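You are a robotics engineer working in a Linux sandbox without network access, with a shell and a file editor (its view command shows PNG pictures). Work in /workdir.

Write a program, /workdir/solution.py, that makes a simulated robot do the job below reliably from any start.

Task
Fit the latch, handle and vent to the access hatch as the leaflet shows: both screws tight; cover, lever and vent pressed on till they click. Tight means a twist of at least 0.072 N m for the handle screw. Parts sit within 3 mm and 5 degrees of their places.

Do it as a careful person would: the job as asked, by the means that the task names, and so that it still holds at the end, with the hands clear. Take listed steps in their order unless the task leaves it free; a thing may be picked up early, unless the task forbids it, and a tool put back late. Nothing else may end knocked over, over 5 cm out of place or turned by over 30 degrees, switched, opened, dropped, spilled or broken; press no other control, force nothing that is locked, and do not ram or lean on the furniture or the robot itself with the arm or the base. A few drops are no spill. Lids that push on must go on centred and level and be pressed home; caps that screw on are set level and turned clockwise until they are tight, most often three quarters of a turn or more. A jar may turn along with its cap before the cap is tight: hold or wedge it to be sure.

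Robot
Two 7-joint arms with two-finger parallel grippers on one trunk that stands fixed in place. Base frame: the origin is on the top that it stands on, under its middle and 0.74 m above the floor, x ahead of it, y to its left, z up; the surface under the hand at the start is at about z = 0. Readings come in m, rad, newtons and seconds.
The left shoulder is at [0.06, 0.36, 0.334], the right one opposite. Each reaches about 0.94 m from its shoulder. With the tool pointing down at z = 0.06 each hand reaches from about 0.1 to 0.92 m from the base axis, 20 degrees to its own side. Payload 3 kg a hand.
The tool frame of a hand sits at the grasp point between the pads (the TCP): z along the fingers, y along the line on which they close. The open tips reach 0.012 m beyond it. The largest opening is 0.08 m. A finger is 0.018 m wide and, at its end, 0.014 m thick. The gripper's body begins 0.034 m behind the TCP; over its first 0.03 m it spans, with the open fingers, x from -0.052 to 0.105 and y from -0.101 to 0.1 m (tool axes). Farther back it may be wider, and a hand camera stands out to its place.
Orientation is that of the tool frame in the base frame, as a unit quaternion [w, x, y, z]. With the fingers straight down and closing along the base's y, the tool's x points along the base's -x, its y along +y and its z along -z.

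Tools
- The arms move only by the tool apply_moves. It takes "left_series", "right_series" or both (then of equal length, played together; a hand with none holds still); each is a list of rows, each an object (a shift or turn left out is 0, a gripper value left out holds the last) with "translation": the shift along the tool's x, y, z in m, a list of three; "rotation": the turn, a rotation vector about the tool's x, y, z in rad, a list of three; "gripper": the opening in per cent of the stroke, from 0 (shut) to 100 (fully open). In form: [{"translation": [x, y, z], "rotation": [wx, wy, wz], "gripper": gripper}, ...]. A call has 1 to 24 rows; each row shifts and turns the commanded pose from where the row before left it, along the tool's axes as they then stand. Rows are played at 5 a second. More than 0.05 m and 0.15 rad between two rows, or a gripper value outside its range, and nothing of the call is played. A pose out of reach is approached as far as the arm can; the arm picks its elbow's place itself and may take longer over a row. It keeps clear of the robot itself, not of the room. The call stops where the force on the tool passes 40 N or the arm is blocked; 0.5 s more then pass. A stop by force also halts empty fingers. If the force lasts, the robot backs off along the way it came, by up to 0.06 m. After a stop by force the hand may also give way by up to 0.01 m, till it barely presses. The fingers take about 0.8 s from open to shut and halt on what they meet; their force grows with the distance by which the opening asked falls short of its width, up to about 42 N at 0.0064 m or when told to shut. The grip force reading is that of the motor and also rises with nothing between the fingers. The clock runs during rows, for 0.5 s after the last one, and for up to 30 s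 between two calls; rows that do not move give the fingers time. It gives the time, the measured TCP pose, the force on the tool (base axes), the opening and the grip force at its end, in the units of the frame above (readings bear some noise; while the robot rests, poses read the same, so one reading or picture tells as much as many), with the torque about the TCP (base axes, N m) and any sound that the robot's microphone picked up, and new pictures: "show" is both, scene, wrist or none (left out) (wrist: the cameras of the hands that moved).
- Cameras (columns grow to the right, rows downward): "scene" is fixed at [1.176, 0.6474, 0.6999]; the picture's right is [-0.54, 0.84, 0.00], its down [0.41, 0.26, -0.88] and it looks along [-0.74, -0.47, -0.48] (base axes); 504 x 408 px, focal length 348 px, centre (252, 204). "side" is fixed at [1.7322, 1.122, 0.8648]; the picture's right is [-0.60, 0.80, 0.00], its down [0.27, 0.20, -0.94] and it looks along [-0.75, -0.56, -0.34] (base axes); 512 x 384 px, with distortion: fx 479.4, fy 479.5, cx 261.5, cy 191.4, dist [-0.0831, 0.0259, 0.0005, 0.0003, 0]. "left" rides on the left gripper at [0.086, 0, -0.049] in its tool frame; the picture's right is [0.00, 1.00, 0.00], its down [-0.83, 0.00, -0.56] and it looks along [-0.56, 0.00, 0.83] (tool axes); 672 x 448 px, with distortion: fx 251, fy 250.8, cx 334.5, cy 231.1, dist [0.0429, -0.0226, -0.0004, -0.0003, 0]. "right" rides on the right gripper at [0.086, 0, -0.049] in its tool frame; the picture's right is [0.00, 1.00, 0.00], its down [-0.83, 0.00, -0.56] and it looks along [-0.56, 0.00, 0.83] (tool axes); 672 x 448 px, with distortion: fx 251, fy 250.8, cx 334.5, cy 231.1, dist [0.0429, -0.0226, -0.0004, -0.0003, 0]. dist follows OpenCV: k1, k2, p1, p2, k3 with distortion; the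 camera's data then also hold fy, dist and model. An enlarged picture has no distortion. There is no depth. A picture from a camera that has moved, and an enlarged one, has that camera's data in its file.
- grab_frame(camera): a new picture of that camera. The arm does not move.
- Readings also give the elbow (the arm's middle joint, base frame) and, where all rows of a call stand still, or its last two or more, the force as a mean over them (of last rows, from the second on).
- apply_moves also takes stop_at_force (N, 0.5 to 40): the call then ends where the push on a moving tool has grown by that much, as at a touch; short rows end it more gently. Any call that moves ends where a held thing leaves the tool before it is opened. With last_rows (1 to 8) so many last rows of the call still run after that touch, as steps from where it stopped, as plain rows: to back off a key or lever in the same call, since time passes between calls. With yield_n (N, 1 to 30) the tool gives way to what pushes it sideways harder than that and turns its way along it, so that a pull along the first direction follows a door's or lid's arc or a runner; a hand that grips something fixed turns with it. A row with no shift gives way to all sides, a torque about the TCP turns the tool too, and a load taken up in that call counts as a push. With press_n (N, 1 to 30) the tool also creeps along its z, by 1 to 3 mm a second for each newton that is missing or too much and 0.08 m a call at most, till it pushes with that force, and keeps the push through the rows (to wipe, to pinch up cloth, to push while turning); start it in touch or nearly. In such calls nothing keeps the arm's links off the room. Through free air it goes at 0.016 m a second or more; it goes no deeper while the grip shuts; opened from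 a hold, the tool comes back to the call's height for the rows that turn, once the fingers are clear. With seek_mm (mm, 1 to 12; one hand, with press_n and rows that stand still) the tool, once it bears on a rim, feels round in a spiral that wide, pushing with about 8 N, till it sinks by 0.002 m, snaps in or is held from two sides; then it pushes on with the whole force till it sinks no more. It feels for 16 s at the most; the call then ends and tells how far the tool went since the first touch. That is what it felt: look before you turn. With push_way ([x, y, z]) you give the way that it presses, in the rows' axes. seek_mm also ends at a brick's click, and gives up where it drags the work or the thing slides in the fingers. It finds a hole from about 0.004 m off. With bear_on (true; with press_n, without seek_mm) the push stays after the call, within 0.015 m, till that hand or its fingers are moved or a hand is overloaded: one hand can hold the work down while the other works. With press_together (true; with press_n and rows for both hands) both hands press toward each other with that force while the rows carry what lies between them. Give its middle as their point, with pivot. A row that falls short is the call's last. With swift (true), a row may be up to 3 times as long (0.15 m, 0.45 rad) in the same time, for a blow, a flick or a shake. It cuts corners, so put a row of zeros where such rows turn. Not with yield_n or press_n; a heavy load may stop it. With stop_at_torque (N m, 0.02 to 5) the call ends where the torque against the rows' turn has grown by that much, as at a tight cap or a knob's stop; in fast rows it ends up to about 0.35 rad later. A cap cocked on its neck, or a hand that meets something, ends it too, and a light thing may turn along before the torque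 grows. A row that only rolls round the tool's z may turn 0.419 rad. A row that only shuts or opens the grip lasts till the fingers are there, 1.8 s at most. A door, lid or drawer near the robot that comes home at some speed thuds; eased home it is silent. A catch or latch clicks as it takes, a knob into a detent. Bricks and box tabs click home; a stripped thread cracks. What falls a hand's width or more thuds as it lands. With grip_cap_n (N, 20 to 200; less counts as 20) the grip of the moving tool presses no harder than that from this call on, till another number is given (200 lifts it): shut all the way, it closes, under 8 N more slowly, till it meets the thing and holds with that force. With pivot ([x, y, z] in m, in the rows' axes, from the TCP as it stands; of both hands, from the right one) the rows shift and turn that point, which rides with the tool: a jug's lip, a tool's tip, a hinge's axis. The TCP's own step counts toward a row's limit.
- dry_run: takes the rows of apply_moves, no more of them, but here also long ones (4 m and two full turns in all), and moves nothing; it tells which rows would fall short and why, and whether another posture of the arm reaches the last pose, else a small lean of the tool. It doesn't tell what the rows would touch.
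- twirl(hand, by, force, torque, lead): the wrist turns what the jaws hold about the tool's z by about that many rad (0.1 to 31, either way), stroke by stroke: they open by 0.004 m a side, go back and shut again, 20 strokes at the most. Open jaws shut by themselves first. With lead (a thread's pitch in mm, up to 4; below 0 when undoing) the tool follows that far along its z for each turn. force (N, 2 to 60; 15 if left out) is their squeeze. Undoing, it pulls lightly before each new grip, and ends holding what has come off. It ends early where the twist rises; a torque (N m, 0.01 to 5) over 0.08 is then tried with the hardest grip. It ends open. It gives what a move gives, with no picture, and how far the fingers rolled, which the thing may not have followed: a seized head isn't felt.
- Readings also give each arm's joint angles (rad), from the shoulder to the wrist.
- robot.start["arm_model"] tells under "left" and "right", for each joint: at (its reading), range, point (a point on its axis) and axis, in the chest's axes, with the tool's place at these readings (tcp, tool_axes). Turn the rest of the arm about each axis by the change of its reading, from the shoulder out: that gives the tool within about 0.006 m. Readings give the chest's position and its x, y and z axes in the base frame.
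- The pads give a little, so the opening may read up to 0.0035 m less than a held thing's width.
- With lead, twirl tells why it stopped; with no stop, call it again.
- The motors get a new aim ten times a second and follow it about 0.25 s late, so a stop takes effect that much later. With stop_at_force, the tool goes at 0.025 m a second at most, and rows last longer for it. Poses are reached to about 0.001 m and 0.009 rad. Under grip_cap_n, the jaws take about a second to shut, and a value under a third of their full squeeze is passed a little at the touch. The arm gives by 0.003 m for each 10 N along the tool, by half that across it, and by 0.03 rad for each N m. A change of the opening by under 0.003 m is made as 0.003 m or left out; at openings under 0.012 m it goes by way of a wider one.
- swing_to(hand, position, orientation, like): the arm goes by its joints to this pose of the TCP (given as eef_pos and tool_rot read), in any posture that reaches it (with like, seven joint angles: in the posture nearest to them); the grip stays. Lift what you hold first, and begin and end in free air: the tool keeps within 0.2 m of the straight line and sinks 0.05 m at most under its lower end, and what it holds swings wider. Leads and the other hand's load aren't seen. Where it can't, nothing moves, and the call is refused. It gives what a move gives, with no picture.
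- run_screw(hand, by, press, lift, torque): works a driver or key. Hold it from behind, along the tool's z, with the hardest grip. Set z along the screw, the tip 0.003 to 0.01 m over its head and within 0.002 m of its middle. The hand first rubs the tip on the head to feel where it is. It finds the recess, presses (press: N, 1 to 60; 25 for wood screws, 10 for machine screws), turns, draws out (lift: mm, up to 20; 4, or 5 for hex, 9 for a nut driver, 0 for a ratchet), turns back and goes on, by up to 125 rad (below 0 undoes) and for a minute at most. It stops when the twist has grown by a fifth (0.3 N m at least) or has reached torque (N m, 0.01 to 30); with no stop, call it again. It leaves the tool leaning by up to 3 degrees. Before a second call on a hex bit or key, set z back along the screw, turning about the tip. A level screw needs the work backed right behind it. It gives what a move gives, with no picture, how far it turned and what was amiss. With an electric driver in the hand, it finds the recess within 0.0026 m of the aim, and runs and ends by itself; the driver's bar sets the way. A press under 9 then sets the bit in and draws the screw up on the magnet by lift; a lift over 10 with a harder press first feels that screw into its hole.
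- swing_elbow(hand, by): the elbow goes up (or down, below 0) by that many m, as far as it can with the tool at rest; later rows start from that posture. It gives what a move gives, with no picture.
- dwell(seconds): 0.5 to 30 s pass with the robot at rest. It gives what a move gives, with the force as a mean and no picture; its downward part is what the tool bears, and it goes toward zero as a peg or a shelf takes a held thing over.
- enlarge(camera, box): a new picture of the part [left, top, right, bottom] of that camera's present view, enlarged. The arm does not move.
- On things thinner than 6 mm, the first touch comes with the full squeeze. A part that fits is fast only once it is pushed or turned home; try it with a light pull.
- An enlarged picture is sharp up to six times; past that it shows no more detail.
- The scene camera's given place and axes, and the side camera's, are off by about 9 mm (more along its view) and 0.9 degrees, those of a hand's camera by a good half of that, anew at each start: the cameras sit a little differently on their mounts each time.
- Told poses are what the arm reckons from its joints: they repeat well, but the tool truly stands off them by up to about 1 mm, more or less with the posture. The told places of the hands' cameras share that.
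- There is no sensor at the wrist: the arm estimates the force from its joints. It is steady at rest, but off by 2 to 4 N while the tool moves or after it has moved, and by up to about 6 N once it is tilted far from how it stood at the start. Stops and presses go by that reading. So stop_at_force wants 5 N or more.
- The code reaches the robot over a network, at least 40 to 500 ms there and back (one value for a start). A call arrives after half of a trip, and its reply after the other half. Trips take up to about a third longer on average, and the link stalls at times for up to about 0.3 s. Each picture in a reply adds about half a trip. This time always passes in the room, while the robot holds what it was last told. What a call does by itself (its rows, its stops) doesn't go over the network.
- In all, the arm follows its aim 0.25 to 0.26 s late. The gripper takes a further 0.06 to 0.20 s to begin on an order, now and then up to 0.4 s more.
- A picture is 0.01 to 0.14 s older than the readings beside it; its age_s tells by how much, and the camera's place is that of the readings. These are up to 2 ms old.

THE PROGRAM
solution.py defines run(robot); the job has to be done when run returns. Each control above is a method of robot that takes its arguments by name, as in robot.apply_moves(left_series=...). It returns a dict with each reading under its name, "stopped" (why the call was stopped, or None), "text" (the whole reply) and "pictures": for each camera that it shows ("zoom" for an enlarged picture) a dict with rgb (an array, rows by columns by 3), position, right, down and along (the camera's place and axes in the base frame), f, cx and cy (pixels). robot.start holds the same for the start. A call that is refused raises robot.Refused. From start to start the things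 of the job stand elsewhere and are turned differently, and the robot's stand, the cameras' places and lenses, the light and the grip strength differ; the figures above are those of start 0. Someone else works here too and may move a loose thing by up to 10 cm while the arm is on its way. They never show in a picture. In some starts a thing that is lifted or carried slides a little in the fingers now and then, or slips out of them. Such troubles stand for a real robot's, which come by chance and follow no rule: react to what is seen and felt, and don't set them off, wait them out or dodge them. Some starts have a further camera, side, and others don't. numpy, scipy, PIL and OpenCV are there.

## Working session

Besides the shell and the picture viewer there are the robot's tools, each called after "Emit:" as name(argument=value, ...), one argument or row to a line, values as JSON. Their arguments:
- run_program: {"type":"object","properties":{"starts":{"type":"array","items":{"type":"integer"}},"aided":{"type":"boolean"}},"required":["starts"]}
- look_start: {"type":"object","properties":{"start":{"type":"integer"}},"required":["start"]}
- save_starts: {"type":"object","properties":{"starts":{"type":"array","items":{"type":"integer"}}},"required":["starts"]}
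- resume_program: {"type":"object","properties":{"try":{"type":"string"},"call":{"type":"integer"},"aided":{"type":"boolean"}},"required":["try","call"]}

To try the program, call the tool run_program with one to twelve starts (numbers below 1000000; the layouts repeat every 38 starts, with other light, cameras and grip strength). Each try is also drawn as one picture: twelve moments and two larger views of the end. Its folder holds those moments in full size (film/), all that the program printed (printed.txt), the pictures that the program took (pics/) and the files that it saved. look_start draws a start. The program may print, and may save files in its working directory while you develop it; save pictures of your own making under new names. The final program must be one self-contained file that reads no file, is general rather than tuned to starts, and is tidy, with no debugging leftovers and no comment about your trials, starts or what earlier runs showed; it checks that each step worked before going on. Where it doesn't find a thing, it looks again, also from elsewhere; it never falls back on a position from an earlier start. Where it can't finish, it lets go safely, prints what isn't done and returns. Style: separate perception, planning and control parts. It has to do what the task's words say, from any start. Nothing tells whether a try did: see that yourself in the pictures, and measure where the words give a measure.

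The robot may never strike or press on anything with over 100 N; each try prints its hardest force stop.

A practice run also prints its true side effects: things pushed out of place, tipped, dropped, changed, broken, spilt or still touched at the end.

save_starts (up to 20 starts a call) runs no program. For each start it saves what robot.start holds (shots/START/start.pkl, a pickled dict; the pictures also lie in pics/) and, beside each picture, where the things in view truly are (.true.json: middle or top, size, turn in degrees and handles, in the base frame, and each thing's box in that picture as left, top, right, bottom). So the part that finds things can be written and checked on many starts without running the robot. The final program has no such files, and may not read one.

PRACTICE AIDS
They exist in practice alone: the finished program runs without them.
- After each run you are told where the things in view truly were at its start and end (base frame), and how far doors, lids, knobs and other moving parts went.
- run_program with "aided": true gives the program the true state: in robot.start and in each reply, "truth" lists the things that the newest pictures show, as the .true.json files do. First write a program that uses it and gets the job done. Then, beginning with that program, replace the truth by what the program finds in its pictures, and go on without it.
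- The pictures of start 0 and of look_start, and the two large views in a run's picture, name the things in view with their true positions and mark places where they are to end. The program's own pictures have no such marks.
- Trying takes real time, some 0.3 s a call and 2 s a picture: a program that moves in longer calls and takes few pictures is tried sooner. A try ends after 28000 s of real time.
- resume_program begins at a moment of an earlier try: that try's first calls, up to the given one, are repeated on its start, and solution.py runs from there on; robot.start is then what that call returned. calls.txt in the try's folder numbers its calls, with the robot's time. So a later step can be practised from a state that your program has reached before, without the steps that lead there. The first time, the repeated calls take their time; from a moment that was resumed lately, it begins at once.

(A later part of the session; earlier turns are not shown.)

```bash
cd /workdir/src; cat f_choices.py; cat ../dev/o1 ../dev/o2
```

```text
# ======================================================================================
# Planning: views and grasps
# ======================================================================================

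def downward(yaw, pitch=0.0):
    """The tool pointing down with its camera facing along yaw; pitch turns the camera downward."""
    return rotations(EZ, yaw) @ rotations(EY, pitch) @ np.diag([-1.0, 1.0, -1.0])


def cheapest(space, now, options, count=1, limit=12):
    """Of options (cost, poses), so many of the best that the arm can reach, as (cost, poses, posture)."""
    found = []
    for cost, poses in sorted(options, key=lambda option: option[0]):
        if len(found) >= limit or len(found) >= count and cost >= found[count - 1][0]:
            break
        posture, strain = space.best_posture(now, *poses)
        if posture is not None:
            found = sorted([*found, (cost + strain, poses, posture)], key=lambda option: option[0])
    return found[:count]


def plan_views(hand, points, distance, slant, earlier=(), azimuth=None, without=()):
    """Tool poses that show the points well, and from another side than earlier eyes did."""
    space, solids, middle = hand.space(), hand.world.solids(without), points.mean(0)
    offset = place_of(hand.TOLD_MOUNT)
    options = []
    for around, lean, scale in itertools.product(np.arange(16) * math.pi / 8, (0, -14 * DEG, 14 * DEG), (1, 1.4, 1.9)):
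        way = bearing(around, slant + lean)
        eye = middle + way * distance * scale
        cost = 5 * hidden(points, eye, solids).mean() + abs(lean) + 1.5 * (scale - 1)
        cost += sum(4 * max(0.0, 0.8 - angle_between(way, other - middle)) for other in earlier)
        cost += 0 if azimuth is None else 2 * abs(wrap(around - azimuth))
        rotation = downward(around + math.pi, max(0.0, 26 * DEG - slant - lean) + min(0.0, 45 * DEG - slant - lean))
        pose = frame(eye - rotation @ offset, rotation)
        if hand.load is not None:
            cost += 8 * pose[2, 3] + 30 * max(0.0, hand.world.overhang(place_of(pose)) + 0.06)
        options.append((cost + 0.2 * difference(pose, hand.pose)[1], [pose]))
    free = space.gaps([poses[0] for _, poses in options]) > Space.FREE + 5 * MM
    return cheapest(space, hand.joints, itertools.compress(options, free), 4)


def plan_rest(hand):
    """A pose high over the arm's own foot, out of the other arm's way."""
    side = np.sign(hand.arm.shoulder[1])
    return frame(hand.arm.shoulder + (0.27, 0.14 * side, 0.17), downward(0.5 * side))


class Grasps:
    """Ways to hold a part: tool poses in its frame, the points pinched, the widths there and costs."""

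    TIP = 12 * MM

    def __init__(self, rows):
        self.poses, self.points, self.widths, self.costs = (np.array(column) for column in zip(*rows))

    @classmethod
    def in_use(cls, hand):
        return cls([(inverse(hand.load[1]), np.zeros(3), hand.opening + 1 * MM, 0.0)])


@functools.lru_cache(maxsize=None)
def grasps_of(kind):
    """All the ways to hold a kind of part in which only the pads touch it."""
    rows, own = [], Solids(kind.shape.solids)
    for rank, (point, axis, width, past) in enumerate(kind.pinches):
        spots = [(0, depth) for depth in np.linspace(3 * MM, Grasps.TIP - past, 7 if past < 9 * MM else 1)]
        spots += [(side * 4.5 * MM, depth * MM) for side in (-1, 1) for depth in (5, 8.4) if 0 < past < 9 * MM]
        poses, costs = [], []
        for sign, angle, (across, depth) in itertools.product((1, -1), np.arange(48) * 7.5 * DEG, spots):
            rotation = rotations(axis, angle) @ axes_from(np.cross(axis, EY if axis[0] == 1 else EX), sign * axis)
            shallow = (depth - 3 * MM) / max(Grasps.TIP - past - 3 * MM, 1 * MM)
            poses.append(frame(point - rotation @ (across, 0, depth), rotation))
            costs.append(0.15 * rank + 0.8 * shallow ** 2 + 40 * abs(across))
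        gaps = own.gaps(hand_solids(round(width / MM + 3)), poses)
        clear = (gaps[:, 4:].min(1) > 1 * MM) & (gaps[:, :4].min(1) > 0.8 * MM)
        rows += [(poses[i], point, width, costs[i]) for i in np.nonzero(clear)[0]]
    return Grasps(rows)


Reach = collections.namedtuple("Reach", "cost grasp held opening tool out over is_nudged")


class Access:
    """The ways in which a hand can get at a part that is at some pose, to take it or to leave it there.

    Empty, the hand comes from "out" or goes there; with the part it passes through "over".
    The part travels the given way for its last stretch. With a nudge, a turn about the vertical
    and a shift toward one finger, the hand stands off by so much and the closing fingers move the part.
    """

    def __init__(self, hand, kind, pose, play, without=(), way=-0.03 * EZ, grasps=None, wanted=True, nudge=(0, 0)):
        self.hand, self.kind, self.pose, self.way, self.without = hand, kind, pose, way, without
        self.grasps = grasps = grasps or grasps_of(kind)
        self.part, self.solved, self.is_nudged = Solids(kind.shape.placed(pose)), {}, any(nudge)
        copies = pose @ np.array(kind.symmetries)
        upward = np.einsum("ci,gij->gcj", copies[:, 2, :3], grasps.poses[:, :3, :3])
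        lean, roll = np.arccos(-upward[..., 2].clip(-1, 1)), np.arcsin(np.abs(upward[..., 1]).clip(0, 1))
        most_roll = 8 * DEG if kind.is_round and len(grasps.costs) > 1 else 40 * DEG
        # Pinched by its ends, a part that is askew would be turned away instead of into line.
        wanted = wanted & ((grasps.widths < 1.6 * kind.radius) | (nudge[0] == 0))
        possible = (lean < 62 * DEG) & (roll < most_roll) & wanted[:, None]
        self.grasp, self.copy = np.nonzero(possible)
        self.costs = 0.6 * (lean[possible] / (30 * DEG)) ** 2 + 2 * roll[possible]
        self.tools = copies[self.copy] @ grasps.poses[self.grasp]
        room = play + 2 * abs(nudge[1]) + min(2 * kind.radius, 0.06) * math.sin(abs(nudge[0]))
        self.openings = np.minimum(grasps.widths[self.grasp] + room, hand.FULL_OPENING)
        if self.is_nudged:
            points = np.einsum("nij,nj->ni", copies[self.copy, :3, :3], grasps.points[self.grasp]) + copies[self.copy, :3, 3]
            self.tools[:, :3, 3] -= points
            self.tools = turn(EZ, nudge[0]) @ self.tools
            self.tools[:, :3, 3] += points + unit(self.tools[:, :3, 1] * (1, 1, 0)) * nudge[1]
        for tool in hand.world.mishaps:
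            self.costs[(np.einsum("nij,ij->n", self.tools[:, :3, :3], tool[:3, :3]) > 2.93)
                       & (np.linalg.norm(self.tools[:, :3, 3] - tool[:3, 3], axis=1) < 15 * MM)] = np.inf
        self.obstacles = hand.world.obstacles(hand.side, without)
        for opening in set(self.openings):
            these = np.nonzero(self.openings == opening)[0]
            self.costs[these] += self.tightness(opening, self.tools[these])
        self.priors = np.full(len(grasps.costs), np.inf)
        np.minimum.at(self.priors, self.grasp, self.costs)
        self.usable = self.priors < np.inf

    def tightness(self, opening, tools):
        fingers = hand_solids(round(opening / MM))
        gaps = self.obstacles.gaps(fingers, tools, 8 * MM, 0.0) - Space.BODY_MARGIN
        tips, body = gaps[:, :4].min(1), gaps[:, 4:].min(1)
        free = (tips > 0.5 * MM) & (body > 0)
        if self.is_nudged and free.any():
            free[free] = self.part.gaps(fingers, tools[free], 2 * MM).min(1) > 1.5 * MM
        return np.where(free, 0.4 * np.maximum(1 - tips / (2 * MM), 0) + 0.5 * np.maximum(1 - body / (6 * MM), 0), np.inf)

    def way_out(self, space, tool):
        """The poses by which the empty hand gets clear: straight up, or first back along the fingers."""
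        for back in (0, 0.025, 0.045, 0.08):
            turning = tool @ shift(z=-back)
            poses = [blend(tool, turning, share) for share in np.linspace(0, 1, 7)[1:-1]]
            poses += [moved(turning, EZ * height) for height in np.arange(0, 0.25, 0.01)]
            from_part = self.part.gaps(space.hand, poses).min(1)
            # Fingers that had to back out from under the part must be well clear of it before they rise.
            from_part[5:] -= 6 * MM * bool(back)
            gaps = np.minimum(space.hand_gaps(poses), from_part)
            free = np.nonzero(np.minimum(gaps, space.hand.lowest(poses) - Space.CLUTTER)[8:] > Space.FREE + 4 * MM)[0]
            if len(free) and gaps[:8 + free[0]].min() > 0:
                return [turning, poses[8 + free[0]]] if back else [poses[8 + free[0]]]
        return None

    def way_over(self, space, tool):
        """The poses by which the hand gets clear with the part. It may brush what the part lay against."""
        start = moved(tool, -self.way)
        upright = self.way[2] < 0
        for back in (0, 0.025, 0.045, 0.08) if upright else (0,):
            lifted = tool if back else start
            turning = moved(lifted, EZ * 3 * MM) @ shift(z=-back) if back else start
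            over = space.lifted(turning)
            if over is not None:
                poses = [blend(a, b, share) for a, b in ((tool, turning), (turning, over)) for share in np.arange(1, 9) / 8]
                brushing = self.obstacles.gaps(space.carried, [tool, *poses]).min(1)
                if space.hand_gaps(poses).min() > -0.5 * MM and brushing.min() > min(brushing[0], 0) - 2 * MM:
                    return [turning, over]
        return None

    def reach(self, row):
        hand, index, tool = self.hand, self.grasp[row], self.tools[row]
        empty = Space(hand.world, hand.arm, self.openings[row], None, self.without)
        held = inverse(self.kind.symmetries[self.copy[row]] @ self.grasps.poses[index])
        loaded = Space(hand.world, hand.arm, self.grasps.widths[index], (self.kind, held), self.without)
        if self.is_nudged:
            before, after = (self.obstacles.gaps(loaded.carried, [pose]).min() for pose in (self.pose @ inverse(held), tool))
            if after < min(before, 0) - 1.5 * MM:
                return None
        if not len(empty.postures(tool)[0]):
            return None
        out = self.way_out(empty, tool)
        over = out and self.way_over(loaded, tool)
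        if not over:
            return None
        cost = self.costs[row] + empty.best_posture(hand.joints, *out[::-1], tool, *over)[1]
        return Reach(cost, index, held, self.openings[row], tool, out, over, self.is_nudged) if cost < np.inf else None

    def solve(self, index):
        """The best reach with one of the grasps, or None."""
        if index not in self.solved:
            rows, best = np.nonzero((self.grasp == index) & (self.costs < np.inf))[0], None
            priors = self.costs[rows] + [0.3 * difference(self.tools[row], self.hand.pose)[1] for row in rows]
            for prior, row in sorted(zip(priors, rows)):
                if best is not None and prior >= best.cost:
                    break
                reach = self.reach(row)
                best = reach if best is None or reach and reach.cost < best.cost else best
            self.solved[index] = best
        return self.solved[index]


class Choice:
    """Accesses to several places as one. Each comes with the cost of choosing it."""

    def __init__(self, options):
        self.options, self.grasps = options, options[0][1].grasps
        self.priors = np.min([cost + access.priors for cost, access in options], 0)
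        self.usable = self.priors < np.inf

    def solve(self, index):
        reaches = [reach._replace(cost=reach.cost + cost) for cost, access in self.options
                   if access.usable[index] and (reach := access.solve(index))]
        return min(reaches, key=lambda reach: reach.cost, default=None)


def best_transfer(*accesses, patience=40):
    """The cost and the reaches of the best grasp that serves at all the places, or None."""
    grasps = accesses[0].grasps
    priors = grasps.costs + sum(access.priors for access in accesses)
    best, found = None, 0
    for _ in range(patience):
        index = np.argmin(priors)
        if priors[index] == np.inf or best is not None and (priors[index] > best[0] - 0.5 or found > 5):
            break
        reaches = list(itertools.takewhile(bool, (access.solve(index) for access in accesses)))
        alike = np.einsum("gij,ij->g", grasps.poses[:, :3, :3], grasps.poses[index, :3, :3]) > 2.9
        priors[alike] += 0.05 if len(reaches) == len(accesses) else 0.7
        priors[index] = np.inf
        if len(reaches) == len(accesses):
            found += 1
            cost = grasps.costs[index] + sum(reach.cost for reach in reaches)
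            best = (cost, *reaches) if best is None or cost < best[0] else best
    return best
21 spi:45/45 c11 (fir:1/1) fir:46/38 (sec:1/1) sec:46/38 (lev:15/15) <45/45> lev:0/0 40s
3 park latch [520, 15] HATCH [ 45. 120.] 15 spi:45/45 c11 way:first screw HATCH [  0. -30.] 0 (fir:1/1) fir:46/38 way:second screw [no way 1] FAIL second screw **LIFT (sec:14/14) sec:46/38 (lev:37/52) <30/60> lev:0/0 56s
22 spi:23/23 c6 way:first screw [no way 2] FAIL first screw **LIFT (fir:16/16) fir:46/38 (sec:7/7) sec:46/38 way:lever [no way 0] FAIL lever **LIFT (lev:7/7) <38/52> lev:7/7 42s
15 park latch [520, 45] HATCH [-30.  90.] 30 spi:22/22 c5 ros:44/45 (fir:22/22) fir:46/37 way:second screw [no way 17] FAIL second screw **LIFT way:second screw [no way 17] FAIL second screw **SWAP right (sec:7/7) sec:46/37 c6 **SWAP left (lev:1/0) <45/45> lev:0/0 66s
```

```bash
cd /workdir/src; cat f_moves.py
```

```text
# ======================================================================================
# Planning: getting a part from where it lies to its seat
# ======================================================================================

# How far above its place a part may be let go where the fingertips would touch first.
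RAISES = (0, 1 * MM, 2.5 * MM)
# A screw is led as deep into its hole as the fingertips allow, since it may tip over as it drops.
SCREW_RAISES = (-3.5 * MM, -2 * MM, -1 * MM, *RAISES, 4.5 * MM)


def nudges(kind):
    """The nudges that the part will follow, the smallest first."""
    most = {SCREW: 45, LEVER: 15}.get(kind, 0 if kind.is_round else 30)
    shifts = [0] if kind is SPINDLE else [0, -12 * MM, 12 * MM, -24 * MM, 24 * MM]
    pairs = itertools.product(np.arange(-most, most + 1, 15) * DEG, shifts)
    return sorted(pairs, key=lambda nudge: abs(nudge[0]) + 25 * abs(nudge[1]))


def sources(hand, part, without=()):
    """The accesses to a loose part that leave room for the hand, the plainest first."""
    for nudge in nudges(part.kind):
        for play in (8 * MM,) if any(nudge) else (8 * MM, 4 * MM):
            access = Access(hand, part.kind, part.pose, play, [part, *without], nudge=nudge)
            if access.usable.any():
                yield access


def release_pose(world, part):
    return world.hatch.pose @ moved(part.seat.home, part.seat.short)


def seated_like(world, part, pose):
    """The pose of the part at its seat that is most like the given one."""
    return min((world.hatch.pose @ part.seat.home @ copy for copy in part.kind.symmetries),
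               key=lambda home: difference(home, pose)[1])


def misfit(world, part, pose):
    """How far a part at that pose is beside its way into the seat, how far short of home, and by what angle."""
    home, way = seated_like(world, part, pose), world.hatch.pose[:3, :3] @ unit(part.seat.way)
    offset = apply(pose, part.kind.middle) - apply(home, part.kind.middle)
    angle = angle_between(pose[:3, 2], home[:3, 2]) if part.kind.is_round else difference(pose, home)[1]
    return np.linalg.norm(np.cross(offset, way)), -offset @ way, angle


def may_be_at_seat(world, part):
    if part.pose is None:
        seat = place_of(world.hatch.pose @ part.seat.home)
        return part.last_place is None or np.linalg.norm((part.last_place - seat)[:2]) < 0.06
    aside, out, angle = misfit(world, part, part.pose)
    return aside < 6 * MM and -6 * MM < out < 0.04 and angle < 20 * DEG


def is_on_spindle(world, pose):
    return np.linalg.norm((place_of(pose) - place_of(world.hatch.pose @ SPINDLE_AXIS))[:2]) < 8 * MM and pose[2, 2] > 0.9


def drooping_like(world, pose):
    """The pose near the given one in which the lever rests on the spindle before it is pressed on."""
    quarters = round(yaw_of(inverse(world.hatch.pose) @ pose) / (90 * DEG))
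    return world.hatch.pose @ SPINDLE_AXIS @ flat(0, 0, 71 * MM, quarters * 90 * DEG) @ turn(EY, 6 * DEG)


def has_shifted(kind, before, after, tolerance):
    return np.linalg.norm(apply(before, kind.corners) - apply(after, kind.corners), axis=1).max() > tolerance


def anchor_of(world, part):
    """The thing that shows best where the part's seat is."""
    kind = {SCREW: PLATE, COVER: PLATE, LEVER: COVER}.get(part.kind)
    return next((other for other in world.parts if other.kind is kind), world.hatch)


def shows_enough(hand, kind, grasps):
    """With which grasps the hand's camera can tell where a part is. A screw must point past its own head."""
    if kind is not SCREW:
        return True
    cosines = unit(grasps.poses[:, :3] @ hand.TOLD_MOUNT[:, 3])[:, 2]
    return (cosines < math.cos(13 * DEG)) & (cosines > math.cos(65 * DEG)) & (grasps.widths < 15 * MM)


def holds_neck(poses):
    """Whether tools at these poses in the lever's frame hold it by the neck from above, and so can press it on."""
    return (np.hypot(poses[..., 0, 3], poses[..., 1, 3]) < 9 * MM) & (poses[..., 2, 2] < -math.cos(25 * DEG))


def seat_accesses(hand, part, without=(), grasps=None, raised=0.0):
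    """The accesses to a part's seat, with their costs. The lever can also wait there for a better grip."""
    grasps, world = grasps or grasps_of(part.kind), hand.world
    pose, way = moved(release_pose(world, part), EZ * raised), world.hatch.pose[:3, :3] @ part.seat.way
    options = [(0, 0, shows_enough(hand, part.kind, grasps))]
    if part.kind is LEVER:
        waiting = [(4, 0, ~holds_neck(grasps.poses))] + [(7, yaw, True) for yaw in (90, 180, 270)]
        is_waiting = part.pose is not None and is_on_spindle(world, part.pose)
        options = [(0, 0, holds_neck(grasps.poses))] + [(cost + 10 * is_waiting, *rest) for cost, *rest in waiting]
    return [(cost, Access(hand, part.kind, pose @ turn(EZ, yaw * DEG), 5 * MM, [part, *without], way, grasps, wanted))
            for cost, yaw, wanted in options]


def plan_delivery(hand, part):
    """The reach by which the part that the hand holds gets to its seat."""
    for raised in SCREW_RAISES if part.kind is SCREW else RAISES:
        transfer = best_transfer(Choice(seat_accesses(hand, part, (), Grasps.in_use(hand), raised)))
        if transfer:
            return transfer[1]
    return None


def still_serves(hand, part, reach, tool):
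    """Whether a reach to a part's seat can be used with the tool at another pose, as the part is held by now."""
    distance, angle = difference(inverse(reach.held), inverse(hand.load[1]))
    return distance < 5 * MM and angle < 10 * DEG and hand.space(reach.opening, [part]).hand_gaps([tool])[0] > -1 * MM


def plan_leaving(hand, part, pose, way=-0.03 * EZ):
    """The cost and the reach by which the part that the hand holds gets to a pose."""
    for raised in RAISES:
        transfer = best_transfer(Access(hand, part.kind, moved(pose, EZ * raised), 5 * MM, [part], way, Grasps.in_use(hand)))
        if transfer:
            return transfer[0] + 400 * raised, transfer[1]
    return None


def stopovers(world, part):
    """Poses in which the part can wait on the hatch's top, clear of its holes and of what is on it."""
    kind, others = part.kind, Solids(world.solids([part, world.hatch]))
    own = Solids(kind.shape.solids)
    spots = ((-40, -42), (45, 50), (-62, -48), (65, 52)) if kind.radius < 0.05 else ((-25, -45), (30, 45), (0, 0))
    for (x, y), up, step in itertools.product(spots, kind.ups, range(1 if kind in (VENT, CASSETTE) else 12)):
        yaw = 150 * DEG * step
        pose = world.hatch.pose @ kind.lying(up, x * MM, y * MM, yaw, HATCH_TOP + 0.5 * MM)
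        corners = apply(inverse(world.hatch.pose) @ pose, kind.corners)[:, :2]
        if np.all(np.abs(corners) < (0.135, 0.105)) and others.gaps(own, [pose]).min() > 8 * MM:
            yield pose


def parking_places(world, part, keep_out):
    """Poses on the bench, with room around them and away from the solids that are to be kept clear."""
    kind = part.kind
    grid = apply(world.bench, [(x, y, 0) for x in np.arange(-0.08, 0.55, 0.015) for y in np.arange(-0.06, 0.25, 0.015)])
    low = Solids(world.solids([part]) + keep_out).distances(grid + 10 * MM * EZ).min(1) - kind.radius
    high = Solids(world.solids([part]) + keep_out).distances(grid + 70 * MM * EZ).min(1) - kind.radius
    room = np.min([low, 0.6 * high, 0.02 - 1.5 * (world.overhang(grid) + kind.radius)], 0)
    up = max(kind.ups, key=lambda up: up @ (part.pose[2, :3] if part.pose is not None else EZ))
    for rank in range(5):
        best = np.argmax(room)
        if room[best] > 3 * MM:
            for step in range(1 if kind in (VENT, CASSETTE) else 8):
                yield rank, kind.lying(up, *grid[best, :2], yaw_of(world.bench) + 135 * DEG * step, 0.5 * MM)
        room[np.linalg.norm(grid - grid[best], axis=1) < 0.04] = -1


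def as_held(hand, pose):
    """The pose in which the held part is when the fingers come straight down at the place of another pose."""
    kind, held = hand.load
    tool = frame((0, 0, Grasps.TIP), downward(yaw_of(pose)))
    lowest = min(apply(tool @ held, kind.corners)[:, 2].min(), 0)
    offset = apply(pose, kind.middle) - apply(tool @ held, kind.middle)
    return moved(tool @ held, (*offset[:2], apply(pose, kind.corners)[:, 2].min() + 1 * MM - lowest))


def rank_stopovers(hand, part, seat):
    """The stopovers with the cost of getting on from there.

    Those from which the part can go straight to its seat come first, then those that lie most like them.
    """
    onward = [Access(hand, part.kind, pose, 8 * MM, [part], wanted=seat.usable) for pose in stopovers(hand.world, part)]
    good = []
    for access in sorted(onward, key=lambda access: np.min(seat.grasps.costs + access.priors + seat.priors))[:16]:
        transfer = best_transfer(access, seat, patience=8)
        good += [(transfer[0], access.pose)] if transfer else []
    ups = [pose[2, :3] for _, pose in good] or [EZ]
    rest = [(20 + 10 * min(angle_between(access.pose[2, :3], up) for up in ups), access.pose) for access in onward]
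    return sorted(good + rest, key=lambda place: round(place[0], 1))


def plan_putting(hand, part, places, source=None):
    """The reaches at the source (if the part is not held yet) and at the best of the places (cost, pose)."""
    best, found = (np.inf,), 0
    for cost, pose in places:
        if cost + 1 > best[0] or found >= 4:
            break
        if source is None:
            transfer = plan_leaving(hand, part, pose)
        else:
            transfer = best_transfer(source, Access(hand, part.kind, pose, 5 * MM, [part], wanted=source.usable),
                                     patience=8)
        if transfer:
            best, found = min(best, (cost + transfer[0], *transfer[1:]), key=lambda option: option[0]), found + 1
    return best[1:]


def plan_fetch(hand, part, places, seat=None):
    """The reach by which to take a part so that it can go to its seat, or else to one of places()."""
    for source in itertools.islice(sources(hand, part), 6):
        direct = seat and best_transfer(source, seat)
        if direct:
            return direct[1]
        reaches = best_transfer(source) and plan_putting(hand, part, places(), source)
        if reaches:
            return reaches[0]
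    return None


def some_reaches(accesses, count=40):
    """Reaches with the hand turned in many different ways."""
    found = []
    for access in itertools.islice(accesses, 8):
        costs = access.costs + access.grasps.costs[access.grasp]
        while costs.min() < np.inf and len(found) < count:
            row = np.argmin(costs)
            found += filter(None, [access.reach(row)])
            costs[np.einsum("nij,ij->n", access.tools[:, :3, :3], access.tools[row, :3, :3]) > 2.97] = np.inf
    return found


def swept_by(reach, kind):
    """The solids of hand and part along a reach."""
    hand = hand_shape(reach.opening)
    return ([solid for pose in (reach.tool, *reach.out) for solid in hand.placed(pose)]
            + [solid for pose in (reach.tool, *reach.over) for solid in kind.shape.placed(pose @ reach.held)])


def blockers_of(solids, things):
    """The things that are in the way of the solids."""
    return [thing for thing in things
            if Solids(solids).gaps(Solids(thing.kind.shape.solids), [thing.pose]).min() < 2.5 * MM]


# ======================================================================================
# Planning: moving the hatch
# ======================================================================================

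def hatch_solids(world):
    """The hatch with all that is in or on it, in its own frame."""
    riders = [solid for part in world.riders() for solid in part.kind.shape.placed(inverse(world.hatch.pose) @ part.pose)]
    return HATCH.shape.solids + riders


def leaves_seats_free(world, hatches):
    """For which of the hatch's poses the hand has room at all the seats that are still empty."""
    room, free = Solids(SURROUNDINGS.placed(world.bench) + world.solids([world.hatch, *world.parts])), True
    for part in (part for part in world.parts if not part.fitted and part.kind in (LATCH, COVER, VENT)):
        if part.kind is LATCH:
            tools = [frame((-0.062, 0.17, 0.035), downward(yaw)) for yaw in (90 * DEG, -90 * DEG)]
        else:
            tools = [frame((*part.seat.home[:2, 3], 0.065), downward(yaw * DEG)) for yaw in (0, 90, 180, 270)]
        gaps = [room.gaps(hand_solids(30 if part.kind is LATCH else 70), hatches @ tool, 0.02, 0.0).min(1) for tool in tools]
        free &= np.sum(np.array(gaps) > 8 * MM, 0) >= (2 if part.kind is COVER else 1)
    return free


def hatch_path(start, goal):
    distance, angle = difference(start, goal)
    count = max(2, math.ceil(distance / 0.02 + angle / (10 * DEG)))
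    return np.array([blend(start, goal, share) for share in np.linspace(0, 1, count + 1)])


def plan_drag(hand, path, without=()):
    """How the hand can drag the hatch furthest along the path: its poses, its opening and the posture."""
    world, best = hand.world, None
    for (point, yaw, opening), flip in itertools.product(HATCH_WALLS, (0, math.pi)):
        space = Space(world, hand.arm, opening, None, [world.hatch, *world.riders(), *without])
        grasp = frame(point, downward(yaw + flip))
        tools = path @ grasp
        lift = EZ * 45 * MM
        riders = hatch_solids(world)[len(HATCH.shape.solids):]
        if riders and Solids(riders).gaps(space.hand, [grasp]).min() < 3 * MM:
            continue
        free = np.minimum(space.hand_gaps(tools), space.hand_gaps([moved(tool, lift) for tool in tools])) > 5 * MM
        count = len(tools) if free.all() else int(np.argmin(free))
        while count > 1:
            posture, cost = space.best_posture(hand.joints, moved(tools[0], lift), *tools[:count],
                                               moved(tools[count - 1], lift))
            if posture is not None:
                best = min(best or (np.inf,), (cost + 400 * point[2] - 10 * count, tools[:count], opening, posture),
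                           key=lambda option: option[0])
                break
            count -= 1 + count // 5
    return best and best[1:]


def plan_hatch_move(hand, wishes=()):
    """A path for the hatch to where its seats are free and it keeps out of one of the wishes (lists of solids).

    Also gives the loose parts that have to go first, and the solids that they have to stay away from.
    """
    world, start = hand.world, hand.world.hatch.pose
    own, movable = Solids(hatch_solids(world)), [world.hatch, *world.parts]
    fixed = Solids(SURROUNDINGS.placed(world.bench)[1:] + world.solids(movable))
    steps = np.arange(-9, 10) * 15 * MM
    moves = np.array(list(itertools.product(steps, steps, np.arange(-11, 12) * 15 * DEG)))
    goals = np.array([flat(*(start[:3, 3] + (x, y, 0)), yaw_of(start) + yaw) for x, y, yaw in moves])
    costs = np.hypot(moves[:, 0], moves[:, 1]) + 0.1 * np.abs(moves[:, 2])
    corners = apply(inverse(world.bench), np.einsum("nij,cj->nci", goals[:, :3, :3], HATCH.corners[:8]) + goals[:, None, :3, 3])
    keep = np.nonzero(np.all(corners[..., :2] < world.BENCH_TOP[1], (1, 2)) & (costs > 0))[0]
    keep = keep[fixed.gaps(Solids(HATCH.shape.solids[:1]), goals[keep], 0.01).min(1) > 4 * MM]
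    keep = keep[leaves_seats_free(world, goals[keep])]
    if wishes:
        keep = keep[np.any([Solids(wish).gaps(own, goals[keep], 0.01, 0.0).min(1) > 8 * MM for wish in wishes], 0)]
    loose, options = [part for part in world.loose() if part not in world.riders()], []
    for index in keep[np.argsort(costs[keep])][:300]:
        path = hatch_path(start, goals[index])
        gaps = fixed.gaps(own, path, 0.01).min(1)
        if gaps.min() > min(gaps[0] - 1 * MM, 3 * MM):
            in_the_way = []
            for part in loose:
                gaps = Solids(part.kind.shape.placed(part.pose)).gaps(own, path, 0.01).min(1)
                in_the_way += [part] * bool(gaps.min() < min(gaps[0] - 1 * MM, 6 * MM))
            options.append((costs[index] + 0.07 * len(in_the_way), path, in_the_way))
    for _, path, in_the_way in sorted(options, key=lambda option: option[0])[:40]:
        done = 1
        while done < len(path) and (drag := plan_drag(hand, path[done - 1:], in_the_way)):
            done += len(drag[0]) - 1
        if done == len(path):
            yield path, in_the_way, [solid for pose in path for solid in HATCH.shape.placed(pose)[:1]]
```

```bash
cd /workdir/src; cat g_control.py; sed -n 1,200p b_parts.py
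```

```text
# ======================================================================================
# Control: one arm with its gripper and camera
# ======================================================================================

class Hand:
    FULL_OPENING = 0.08
    TOLD_MOUNT = frame((0.086, 0, -0.049), axes_from((-0.5623, 0, 0.8269), (-0.8269, 0, -0.5623)))

    def __init__(self, robot, side, world):
        self.robot, self.side, self.world = robot, side, world
        self.arm = Arm(robot.start, side)
        self.load = None
        self.read(robot.start)
        self.aim = self.pose
        self.mount, self.camera_shifts = np.eye(4), []
        self.lens = self.picture_of(robot.start["pictures"][side])

    def read(self, reply):
        w, x, y, z = reply[f"{self.side}_tool_rot"]
        self.pose = frame(reply[f"{self.side}_eef_pos"], Rotation.from_quat([x, y, z, w]).as_matrix())
        self.joints = np.array(reply[f"{self.side}_joint angles"])
        self.opening = reply[f"{self.side}_finger_gap"]
        self.force = np.array(reply[f"{self.side}_wrist_force"])
        self.world.sounds += reply.get("heard") or ""
        centres = self.arm.spheres(self.arm.links(self.joints[None]))[0]
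        self.world.arms[self.side] = ([(True, frame(c), np.full(3, r + 0.02)) for c, r in zip(centres, self.arm.radii)]
                                      + [(False, self.pose @ shift(0.025, 0, -0.08), np.array([0.11, 0.13, 0.12]))])
        return reply

    def space(self, opening=None, without=()):
        return Space(self.world, self.arm, self.opening if opening is None else opening, self.load, without)

    def go(self, pose, *onward, posture=None, without=()):
        """Swings through free air to the pose, in a posture from which it can glide through the onward ones."""
        if posture is None:
            posture = self.space(without=without).best_posture(self.joints, pose, *onward)[0]
        route = None if posture is None else self.space().route(self.joints, posture)
        if route is None:
            raise Unreachable("there is no free way for the arm")
        for joints in route[:-1]:
            self.swing(self.arm.forward(joints), joints)
        self.swing(pose, route[-1])

    def go_to_any(self, options):
        """Goes to the start of the first of the options (cost, poses, posture) that it can get to."""
        for _, poses, posture in options:
            with contextlib.suppress(Unreachable):
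                self.go(poses[0], posture=posture)
                return poses
        raise Unreachable("the arm can't reach the place")

    def swing(self, pose, joints, halvings=1):
        """Goes by the joints. A swing that is refused is split, and in the end made along straight lines."""
        x, y, z, w = Rotation.from_matrix(pose[:3, :3]).as_quat()
        try:
            self.settle(pose, self.read(self.robot.swing_to(hand=self.side, position=pose[:3, 3].tolist(),
                                                            orientation=[w, x, y, z], like=joints.tolist())))
        except self.robot.Refused:
            between = np.linspace(self.joints, joints, 7)[1:-1]
            if halvings:
                self.swing(self.arm.forward(between[2]), between[2], halvings - 1)
                self.swing(pose, joints, halvings - 1)
            else:
                self.glide(*map(self.arm.forward, between), pose, step=20 * MM)
        if self.aim is not pose and difference(self.aim, pose)[0] > 0.1 * MM:
            raise Unreachable("the arm did not get to where it was sent")

    def settle(self, wanted, reply):
        """Keeps track of the pose that the motors aim at, and of whether the load is still there."""
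        distance, angle = difference(self.pose, wanted)
        give = 8 * MM + 0.4 * MM * np.linalg.norm(self.force)
        self.aim = self.pose if reply["stopped"] or distance > give or angle > 0.1 else wanted
        if self.load is not None and (self.opening < 1 * MM or "left the" in (reply["stopped"] or "")):
            name, self.load = self.load[0].name, None
            raise Trouble(f"the {name} slipped out of the fingers")

    def play(self, rows, **options):
        return self.read(self.robot.apply_moves(**{f"{self.side}_series": rows}, **options))

    def glide(self, *poses, step=15 * MM, **options):
        """Moves along straight lines through the poses, by at most a step per row. Tells how far short it ended."""
        path = [self.aim]
        for pose in poses:
            distance, angle = difference(path[-1], pose)
            count = max(1, math.ceil(max(distance / step, angle / min(8 * step, 0.14))))
            path += [blend(path[-1], pose, (i + 1) / count) for i in range(count)]
        for first in range(0, len(path) - 1, 24):
            part = path[first:first + 25]
            steps = [inverse(a) @ b for a, b in zip(part, part[1:])]
            reply = self.play([{"translation": s[:3, 3].tolist(), "rotation": vector_of(s[:3, :3]).tolist()}
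                               for s in steps], **options)
            self.settle(part[-1], reply)
            if self.aim is not part[-1]:
                break
        return difference(self.pose, poses[-1])[0]

    def feel_along(self, *poses, force=8, step=4 * MM):
        """Glides till it meets something. A stop that does not come again at the same place was no touch."""
        poses, before = list(poses), np.inf
        while True:
            short = self.glide(poses[0], step=step, stop_at_force=force)
            if short < 1.5 * MM and len(poses) > 1:
                poses, before = poses[1:], np.inf
            elif short < 1.5 * MM or before - short < 2 * MM:
                return difference(self.pose, poses[-1])[0]
            else:
                before = short
                self.glide(blend(self.pose, poses[0], -3 * MM / short))

    def get_clear(self):
        """Lifts the hand into free air."""
        lifted = self.space().lifted(self.aim)
        if lifted is not None and difference(lifted, self.aim)[0] > 1 * MM:
            self.glide(lifted, step=8 * MM)

    def set_opening(self, opening):
        if abs(opening - self.opening) > 1.5 * MM:
            self.play([{"gripper": float(np.clip(100 * opening / self.FULL_OPENING, 0, 100))}])

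    def open_wide(self, *places):
        """Takes the empty fingers out of the camera's view, if there is room for that here and at the places."""
        has_room = self.load is None and self.space(self.FULL_OPENING).gaps([self.pose, *places]).min() > 8 * MM
        if has_room:
            self.set_opening(self.FULL_OPENING)
        return has_room

    def grip(self, force):
        self.play([{"gripper": 0}], grip_cap_n=force)

    def zoom(self, points, margin=0.0, is_of_load=False):
        """An enlarged picture of the part of the view that holds the points."""
        pixels, depth = self.lens.project(np.array(points), self.pose @ self.TOLD_MOUNT @ self.mount)
        low, high = np.clip([pixels.min(0), pixels.max(0)], 0, self.lens.size)
        half = (high - low) / 2 + margin * self.lens.focal / depth.min()
        half = self.lens.size / 2 * np.clip((2 * half / self.lens.size).max(), 1 / 6, 1)
        middle = np.clip((low + high) / 2, half, self.lens.size - half)
        reply = self.robot.enlarge(camera=self.side, box=[*(middle - half).tolist(), *(middle + half).tolist()])
        picture = self.picture_of(reply["pictures"]["zoom"])
        self.pose = picture.told @ inverse(self.TOLD_MOUNT)
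        picture.in_the_way = hand_shape(self.opening).placed(self.pose)[:9]
        if self.load is not None and not is_of_load:
            picture.in_the_way += self.load[0].shape.placed(self.pose @ self.load[1])
        return picture

    def wide_picture(self):
        return self.picture_of(self.robot.grab_frame(camera=self.side)["pictures"][self.side])

    def picture_of(self, data):
        """The camera's told places stand off the tool's readings by a steady shift, which is taken out."""
        self.camera_shifts.append(data["position"] - place_of(self.pose @ self.TOLD_MOUNT))
        return Picture({**data, "position": data["position"] - np.median(self.camera_shifts, 0)}, self.mount)


class Kind:
    """A sort of part: its shape, its symmetries, where it can be pinched and how it can lie.

    A pinch is a point, the line along which the fingers close, the width there, and how far
    the tips have to reach past the point for a safe hold (below zero they may stay short of it).
    A round part is the same after any turn about its z axis.
    """

    def __init__(self, name, shape, pinches=(), turns=1, is_round=False, ups=(EZ,), others=()):
        self.name, self.shape, self.is_round = name, shape.finish(), is_round
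        self.pinches = [(np.array(point) * MM, unit(axis), width * MM, past * MM) for point, axis, width, past in pinches]
        self.turns, turns = turns, 24 if is_round else turns
        self.symmetries = [other @ turn(EZ, 2 * math.pi * i / turns) for other in (np.eye(4), *others)
                           for i in range(turns)]
        self.corners = shape.corners()
        self.middle = (self.corners.min(0) + self.corners.max(0)) / 2
        self.radius = np.linalg.norm(self.corners - self.middle, axis=1).max()
        self.ups = [unit(up) for up in ups]

    def lying(self, up, x, y, yaw, level=0.0):
        """The pose in which the part rests on a level top with that side up and its middle over x, y."""
        rotation = rotations(EZ, yaw) @ axes_from(up, EY if abs(up[1]) < 0.9 else EZ).T
        middle = rotation @ self.middle
        return frame((x - middle[0], y - middle[1], level - (self.corners @ up).min()), rotation)


HATCH_TOP = 55 * MM
SPINDLE_AXIS = shift(-62 * MM, 38 * MM)
VENT_AXIS = shift(62 * MM, -22 * MM)
SCREW_PITCH = 19.5 * MM
SCREW_TOP = 4 * MM * EZ
# The walls around the hatch's holes by which it can be dragged: where, along which yaw, and the opening to do it with.
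HATCH_WALLS = (((0.1037, -0.022, 0.05), 90 * DEG, 50.5 * MM), ((0.062, -0.0733, 0.05), 0.0, 69.5 * MM),
               ((-0.062, 0.0725, 0.058), 0.0, 55 * MM), ((-0.0995, 0.038, 0.058), 90 * DEG, 61 * MM))


def hatch_shape():
    shape = Shape(3).box((-125, 125), (-95, 95), (15, 55))
    shape.square((-62, 38, 55), (53.4, 53.4)).ring((-62, 38, 52.5), 25.2).ring((62, -22, 55), 45)
    shape.ring((-81.5, 38, 52.5), 5.6).ring((-42.5, 38, 52.5), 5.6).square((-62, 95, 33), (21.6, 20), EY)
    for xs in ((-109, -43), (43, 109)):
        shape.box(xs, (-104, -95), (15, 57), drawn=False)
    return shape.box((-123, 123), (-93, 93), (0, 15), drawn=False)


def latch_shape():
    shape = Shape(1.5).box((-10, 10), (-19, 57.3), (0, 18.4)).box((-28, 28), (57.3, 60.3), (0, 18.4), 0.3)
    shape.box((-7, 7), (58.3, 71), (2.7, 15.7), 2.3)
    return shape.square((0, 0, 18.4), (9.6, 9.6)).square((0, 0, 0), (9.6, 9.6), -EZ)


def plate_shape():
    shape = Shape(1.5).box((-26, 26), (-26, 26), (0, 9.8))
    for z, up in ((9.8, 1), (0, -1)):
        shape.ring((0, 0, z), 13.2, up).ring((-19.5, 0, z), 6, up).ring((19.5, 0, z), 6, up)
    return shape


def vent_shape():
    shape = Shape(2).cylinder(58, (12, 20.7)).cylinder(43, (0, 12))
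    for index, diameter in enumerate((46, 40, 34, 28, 22, 16, 10, 5)):
        shape.ring((0, 0, 20.7), diameter, dark=(-1) ** index)
    return shape


def cover_shape():
    return Shape(1.5).box((-29.5, 29.5), (-29.5, 29.5), (0, 14.8), 0.4).ring((0, 0, 14.8), 15)


def cassette_shape():
    return Shape(1.2).cylinder(24, (0, 9.5)).ring((0, 0, 9.5), 15).ring((0, 0, 0), 15, -1)


def screw_shape():
    shape = Shape(0.8).cylinder(9, (0, 1.5), rims=(-1,)).cylinder(9, (0.5, 3.9), radius=1.3, rims=(1,))
    shape.ring((0, 0, 4), 7.1, dark=0).ring((0, 0, 4), 5.8, dark=0)
    return shape.cylinder(4.8, (-22.1, 0), radius=0.9, rims=(-1,))


def lever_shape():
    shape = Shape(2).cylinder(20, (1.2, 42.8)).cylinder(16, (0, 44.8), drawn=False)
    shape.ring((0, 0, 44.8), 16, dark=0).ring((0, 0, 0), 18, -1, 0).square((0, 0, 0), (8.8, 8.8), -EZ)
    shape.box((0, 111.6), (-8.9, 8.9), (30.2, 43.3), 3.2)
    for side in (1, -1):
        shape.square((59.6, 0, 36.75 + 6.55 * side), (99.2, 13), side * EZ, 0, 0.3)
        shape.square((59.6, 8.9 * side, 36.75), (99.2, 8.3), side * EY, 0, 0.3)
    return shape


def driver_shape():
    """Its origin is the tip of the bit."""
    shape = Shape(3).box((-20.9, 20.9), (-20.9, 20.9), (112.5, 220.7), 6.2).cylinder(28.6, (94.5, 113), rims=(-1,))
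    for side in (1, -1):
        shape.square((20.9 * side, 0, 158.5), (25.8, 64), side * EX)
    shape.cylinder(6.7, (0, 87), rims=()).cylinder(18, (86, 95), drawn=False)
    return shape.box((-3, 3), (-21, 31), (99, 110), drawn=False)


HATCH = Kind("hatch", hatch_shape())
LATCH = Kind("latch", latch_shape(), [((0, 43, 9.2), EX, 20, -4.5), ((0, 25, 9.2), EZ, 18.4, -4.5),
                                      ((0, 26, 9.2), EX, 20, -4.5)],
             ups=(EZ, -EZ, (0.972, -0.236, 0), (-0.972, -0.236, 0)))
SPINDLE = Kind("spindle", Shape(1.5).box((-3.9, 3.9), (-3.9, 3.9), (-36, 36), 0.8),
               [((0, 0, 27), EY, 8, 2), ((0, 0, 0), EY, 8, 1)], turns=4, ups=(EX,), others=[turn(EX, math.pi)])
CASSETTE = Kind("cassette", cassette_shape(), [((0, 0, 4.75), EY, 24, -0.5), ((0, 0, 4.75), EZ, 9.5, 0)],
                is_round=True, ups=(EZ, EX), others=[shift(z=9.5 * MM) @ turn(EX, math.pi)])
PLATE = Kind("plate", plate_shape(), [((0, 0, 4.9), EY, 52, -1.5), ((0, 0, 4.9), EX, 52, -1.5)], turns=2,
             ups=(EZ, -EZ, EX, EY))
SCREW = Kind("screw", screw_shape(), [((0, 0, 1.7), EY, 9, 2.5), ((0, 0, -9.1), (-0.116, 0, 0.993), 26.6, 2)],
             is_round=True, ups=((0.993, 0, 0.116), EX))
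COVER = Kind("cover", cover_shape(), [((0, 0, 7.4), EY, 59, -3.5)], turns=4, ups=(EZ, -EZ, EX))
LEVER = Kind("lever", lever_shape(), [((0, 0, 10), EX, 20, 2), ((0, 0, 18), EY, 20, 2)]
             + [((x, 0, 36.75), *across) for x in (38, 23, 56, 76) for across in ((EY, 18, -1.5), (EZ, 13.1, -3))]
             + [((0, 0, 22.4), EZ, 44.8, 0)],
             ups=(EY, -EY, -EZ))
VENT = Kind("vent", vent_shape(), [((0, 0, 16.3), EY, 58, -0.5)], is_round=True, ups=(EZ, -EZ))
DRIVER = Kind("driver", driver_shape(), [((0, 0, 192), EY, 41.8, 9)])

# Where each part goes, in the leaflet's order: its place in the hatch's frame, how far short of
# that place the fingers let go of it, and the straight way by which it gets that far.
Seat = collections.namedtuple("Seat", "name kind home short way")
SEATS = [Seat(name, kind, home, np.array(short) * MM, np.array(way) * MM) for name, kind, home, short, way in (
    ("latch", LATCH, shift(-62 * MM, 37.7 * MM, 23.5 * MM), (0, 27, 0), (0, -58, 0)),
    ("spindle", SPINDLE, SPINDLE_AXIS @ shift(z=54 * MM), (0, 0, 0), (0, 0, -42)),
    ("cassette", CASSETTE, SPINDLE_AXIS @ shift(z=42 * MM), (0, 0, 9.3), (0, 0, -43)),
    ("rose plate", PLATE, SPINDLE_AXIS @ shift(z=52.5 * MM), (0, 0, 0), (0, 0, -42)),
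    ("first screw", SCREW, SPINDLE_AXIS @ shift(-SCREW_PITCH, 0, 62.3 * MM), (0, 0, 9.5), (0, 0, -20)),
    ("second screw", SCREW, SPINDLE_AXIS @ shift(SCREW_PITCH, 0, 62.3 * MM), (0, 0, 9.5), (0, 0, -20)),
    ("rose cover", COVER, SPINDLE_AXIS @ shift(z=55 * MM), (0, 0, 1), (0, 0, -39)),
    ("lever", LEVER, SPINDLE_AXIS @ flat(0, 0, 70 * MM, -90 * DEG), (0, 0, 5), (0, 0, -20)),
    ("vent", VENT, VENT_AXIS @ shift(z=43 * MM), (0, 0, 2), (0, 0, -15)))]


def holders_shape():
    """The blocks that hold driver, spindle and lever. The origin is on the bench under the driver."""
    shape = Shape(2.5).box((-52.7, 52.7), (-35, 35), (0, 70)).ring((0, 0, 70), 11)
    shape.box((-45, 71), (101.3, 141.3), (0, 20)).ring((-32, 121.3, 20), 12.5)
    shape.ring((10, 121.3, 20), 6.5).ring((52, 121.3, 20), 6.5)
    shape.box((-25, 94), (188.2, 217.8), (0, 12), 2.5).box((82.3, 94), (188.2, 217.8), (9, 42), 2.5)
    return shape.box((-14.4, -6.6), (199, 206.8), (12, 28), 0.5).finish()


def leaflet_shape():
    """The leaflet on its stand, seen from the same origin as the holders."""
    shape = Shape().box((18, 452), (-330, -100), (58, 74), drawn=False)
    for xs in ((24, 62), (406, 444)):
        shape.box(xs, (-330, -115), (0, 60), drawn=False)
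    return shape.box((21, 449), (-373, -43), (195, 211), drawn=False, rotation=rotations(EX, -54 * DEG))


def surroundings_shape():
    """The bench, and with room to spare what stands beside the work."""
    shape = Shape().box((-900, 1500), (-900, 900), (-100, 0), drawn=False)
    shape.box((10, 462), (-560, -285), (0, 350), drawn=False)
    return shape.box((575, 1100), (-900, -80), (0, 900), drawn=False).box((600, 1100), (-80, 270), (0, 60), drawn=False)


def landmarks_shape():
    """What shows the bench from afar: the holders, the driver in its holder and the leaflet."""
    shape, page = holders_shape(), Shape(12).box((26, 446), (-353, -47), (196, 200), rotation=rotations(EX, -54 * DEG))
    shape.edges = np.vstack([shape.edges, DRIVER.shape.edges, page.edges])
    shape.solids += DRIVER.shape.solids + page.solids
    return shape


PLATE_IN_RECESS = plate_shape().square((0, 0, 2.5), (53.2, 53.2), dark=0).finish()
SCREW_HOLE = Shape(0.8).ring((0, 0, 0), 6).cylinder(5, (-3, -2), drawn=False).finish()
HOLDERS = holders_shape()
LANDMARKS = landmarks_shape()
LEAFLET = leaflet_shape()
SURROUNDINGS = surroundings_shape()
DRIVER_IN_HOLDER = shift(z=6 * MM)
SPINDLE_IN_HOLDER = shift(-32 * MM, 121.3 * MM, 40 * MM)


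def hand_shape(opening):
    """The gripper in the tool frame. The first four solids are the pads."""
    shape, half = Shape(), opening / MM / 2
    for x, zs, ys in ((6, (-6, 12), (0, 14)), (9, (-6, 9), (0, 14)),
                      (10, (-14, -6), (3, 20)), (10.5, (-34, -14), (8, 26))):
        for side in (-1, 1):
            shape.box((-x, x), sorted(side * (half + y) for y in ys), zs, drawn=False)
    for xs, y, zs in (((-22, 22), 103, (-64, -34)), ((-32, 32), 104, (-104, -56)), ((-53, -28), 18, (-84, -43)),
                      ((28, 72), 8, (-104, -68)), ((-46, 46), 100, (-152, -104))):
        shape.box(xs, (-y, y), zs, drawn=False)
    shape.box((73, 98), (-18, 18), (-80, -52), drawn=False, rotation=rotations(EY, -34 * DEG))
    return shape.cylinder(96, (-200, -152), drawn=False)
```

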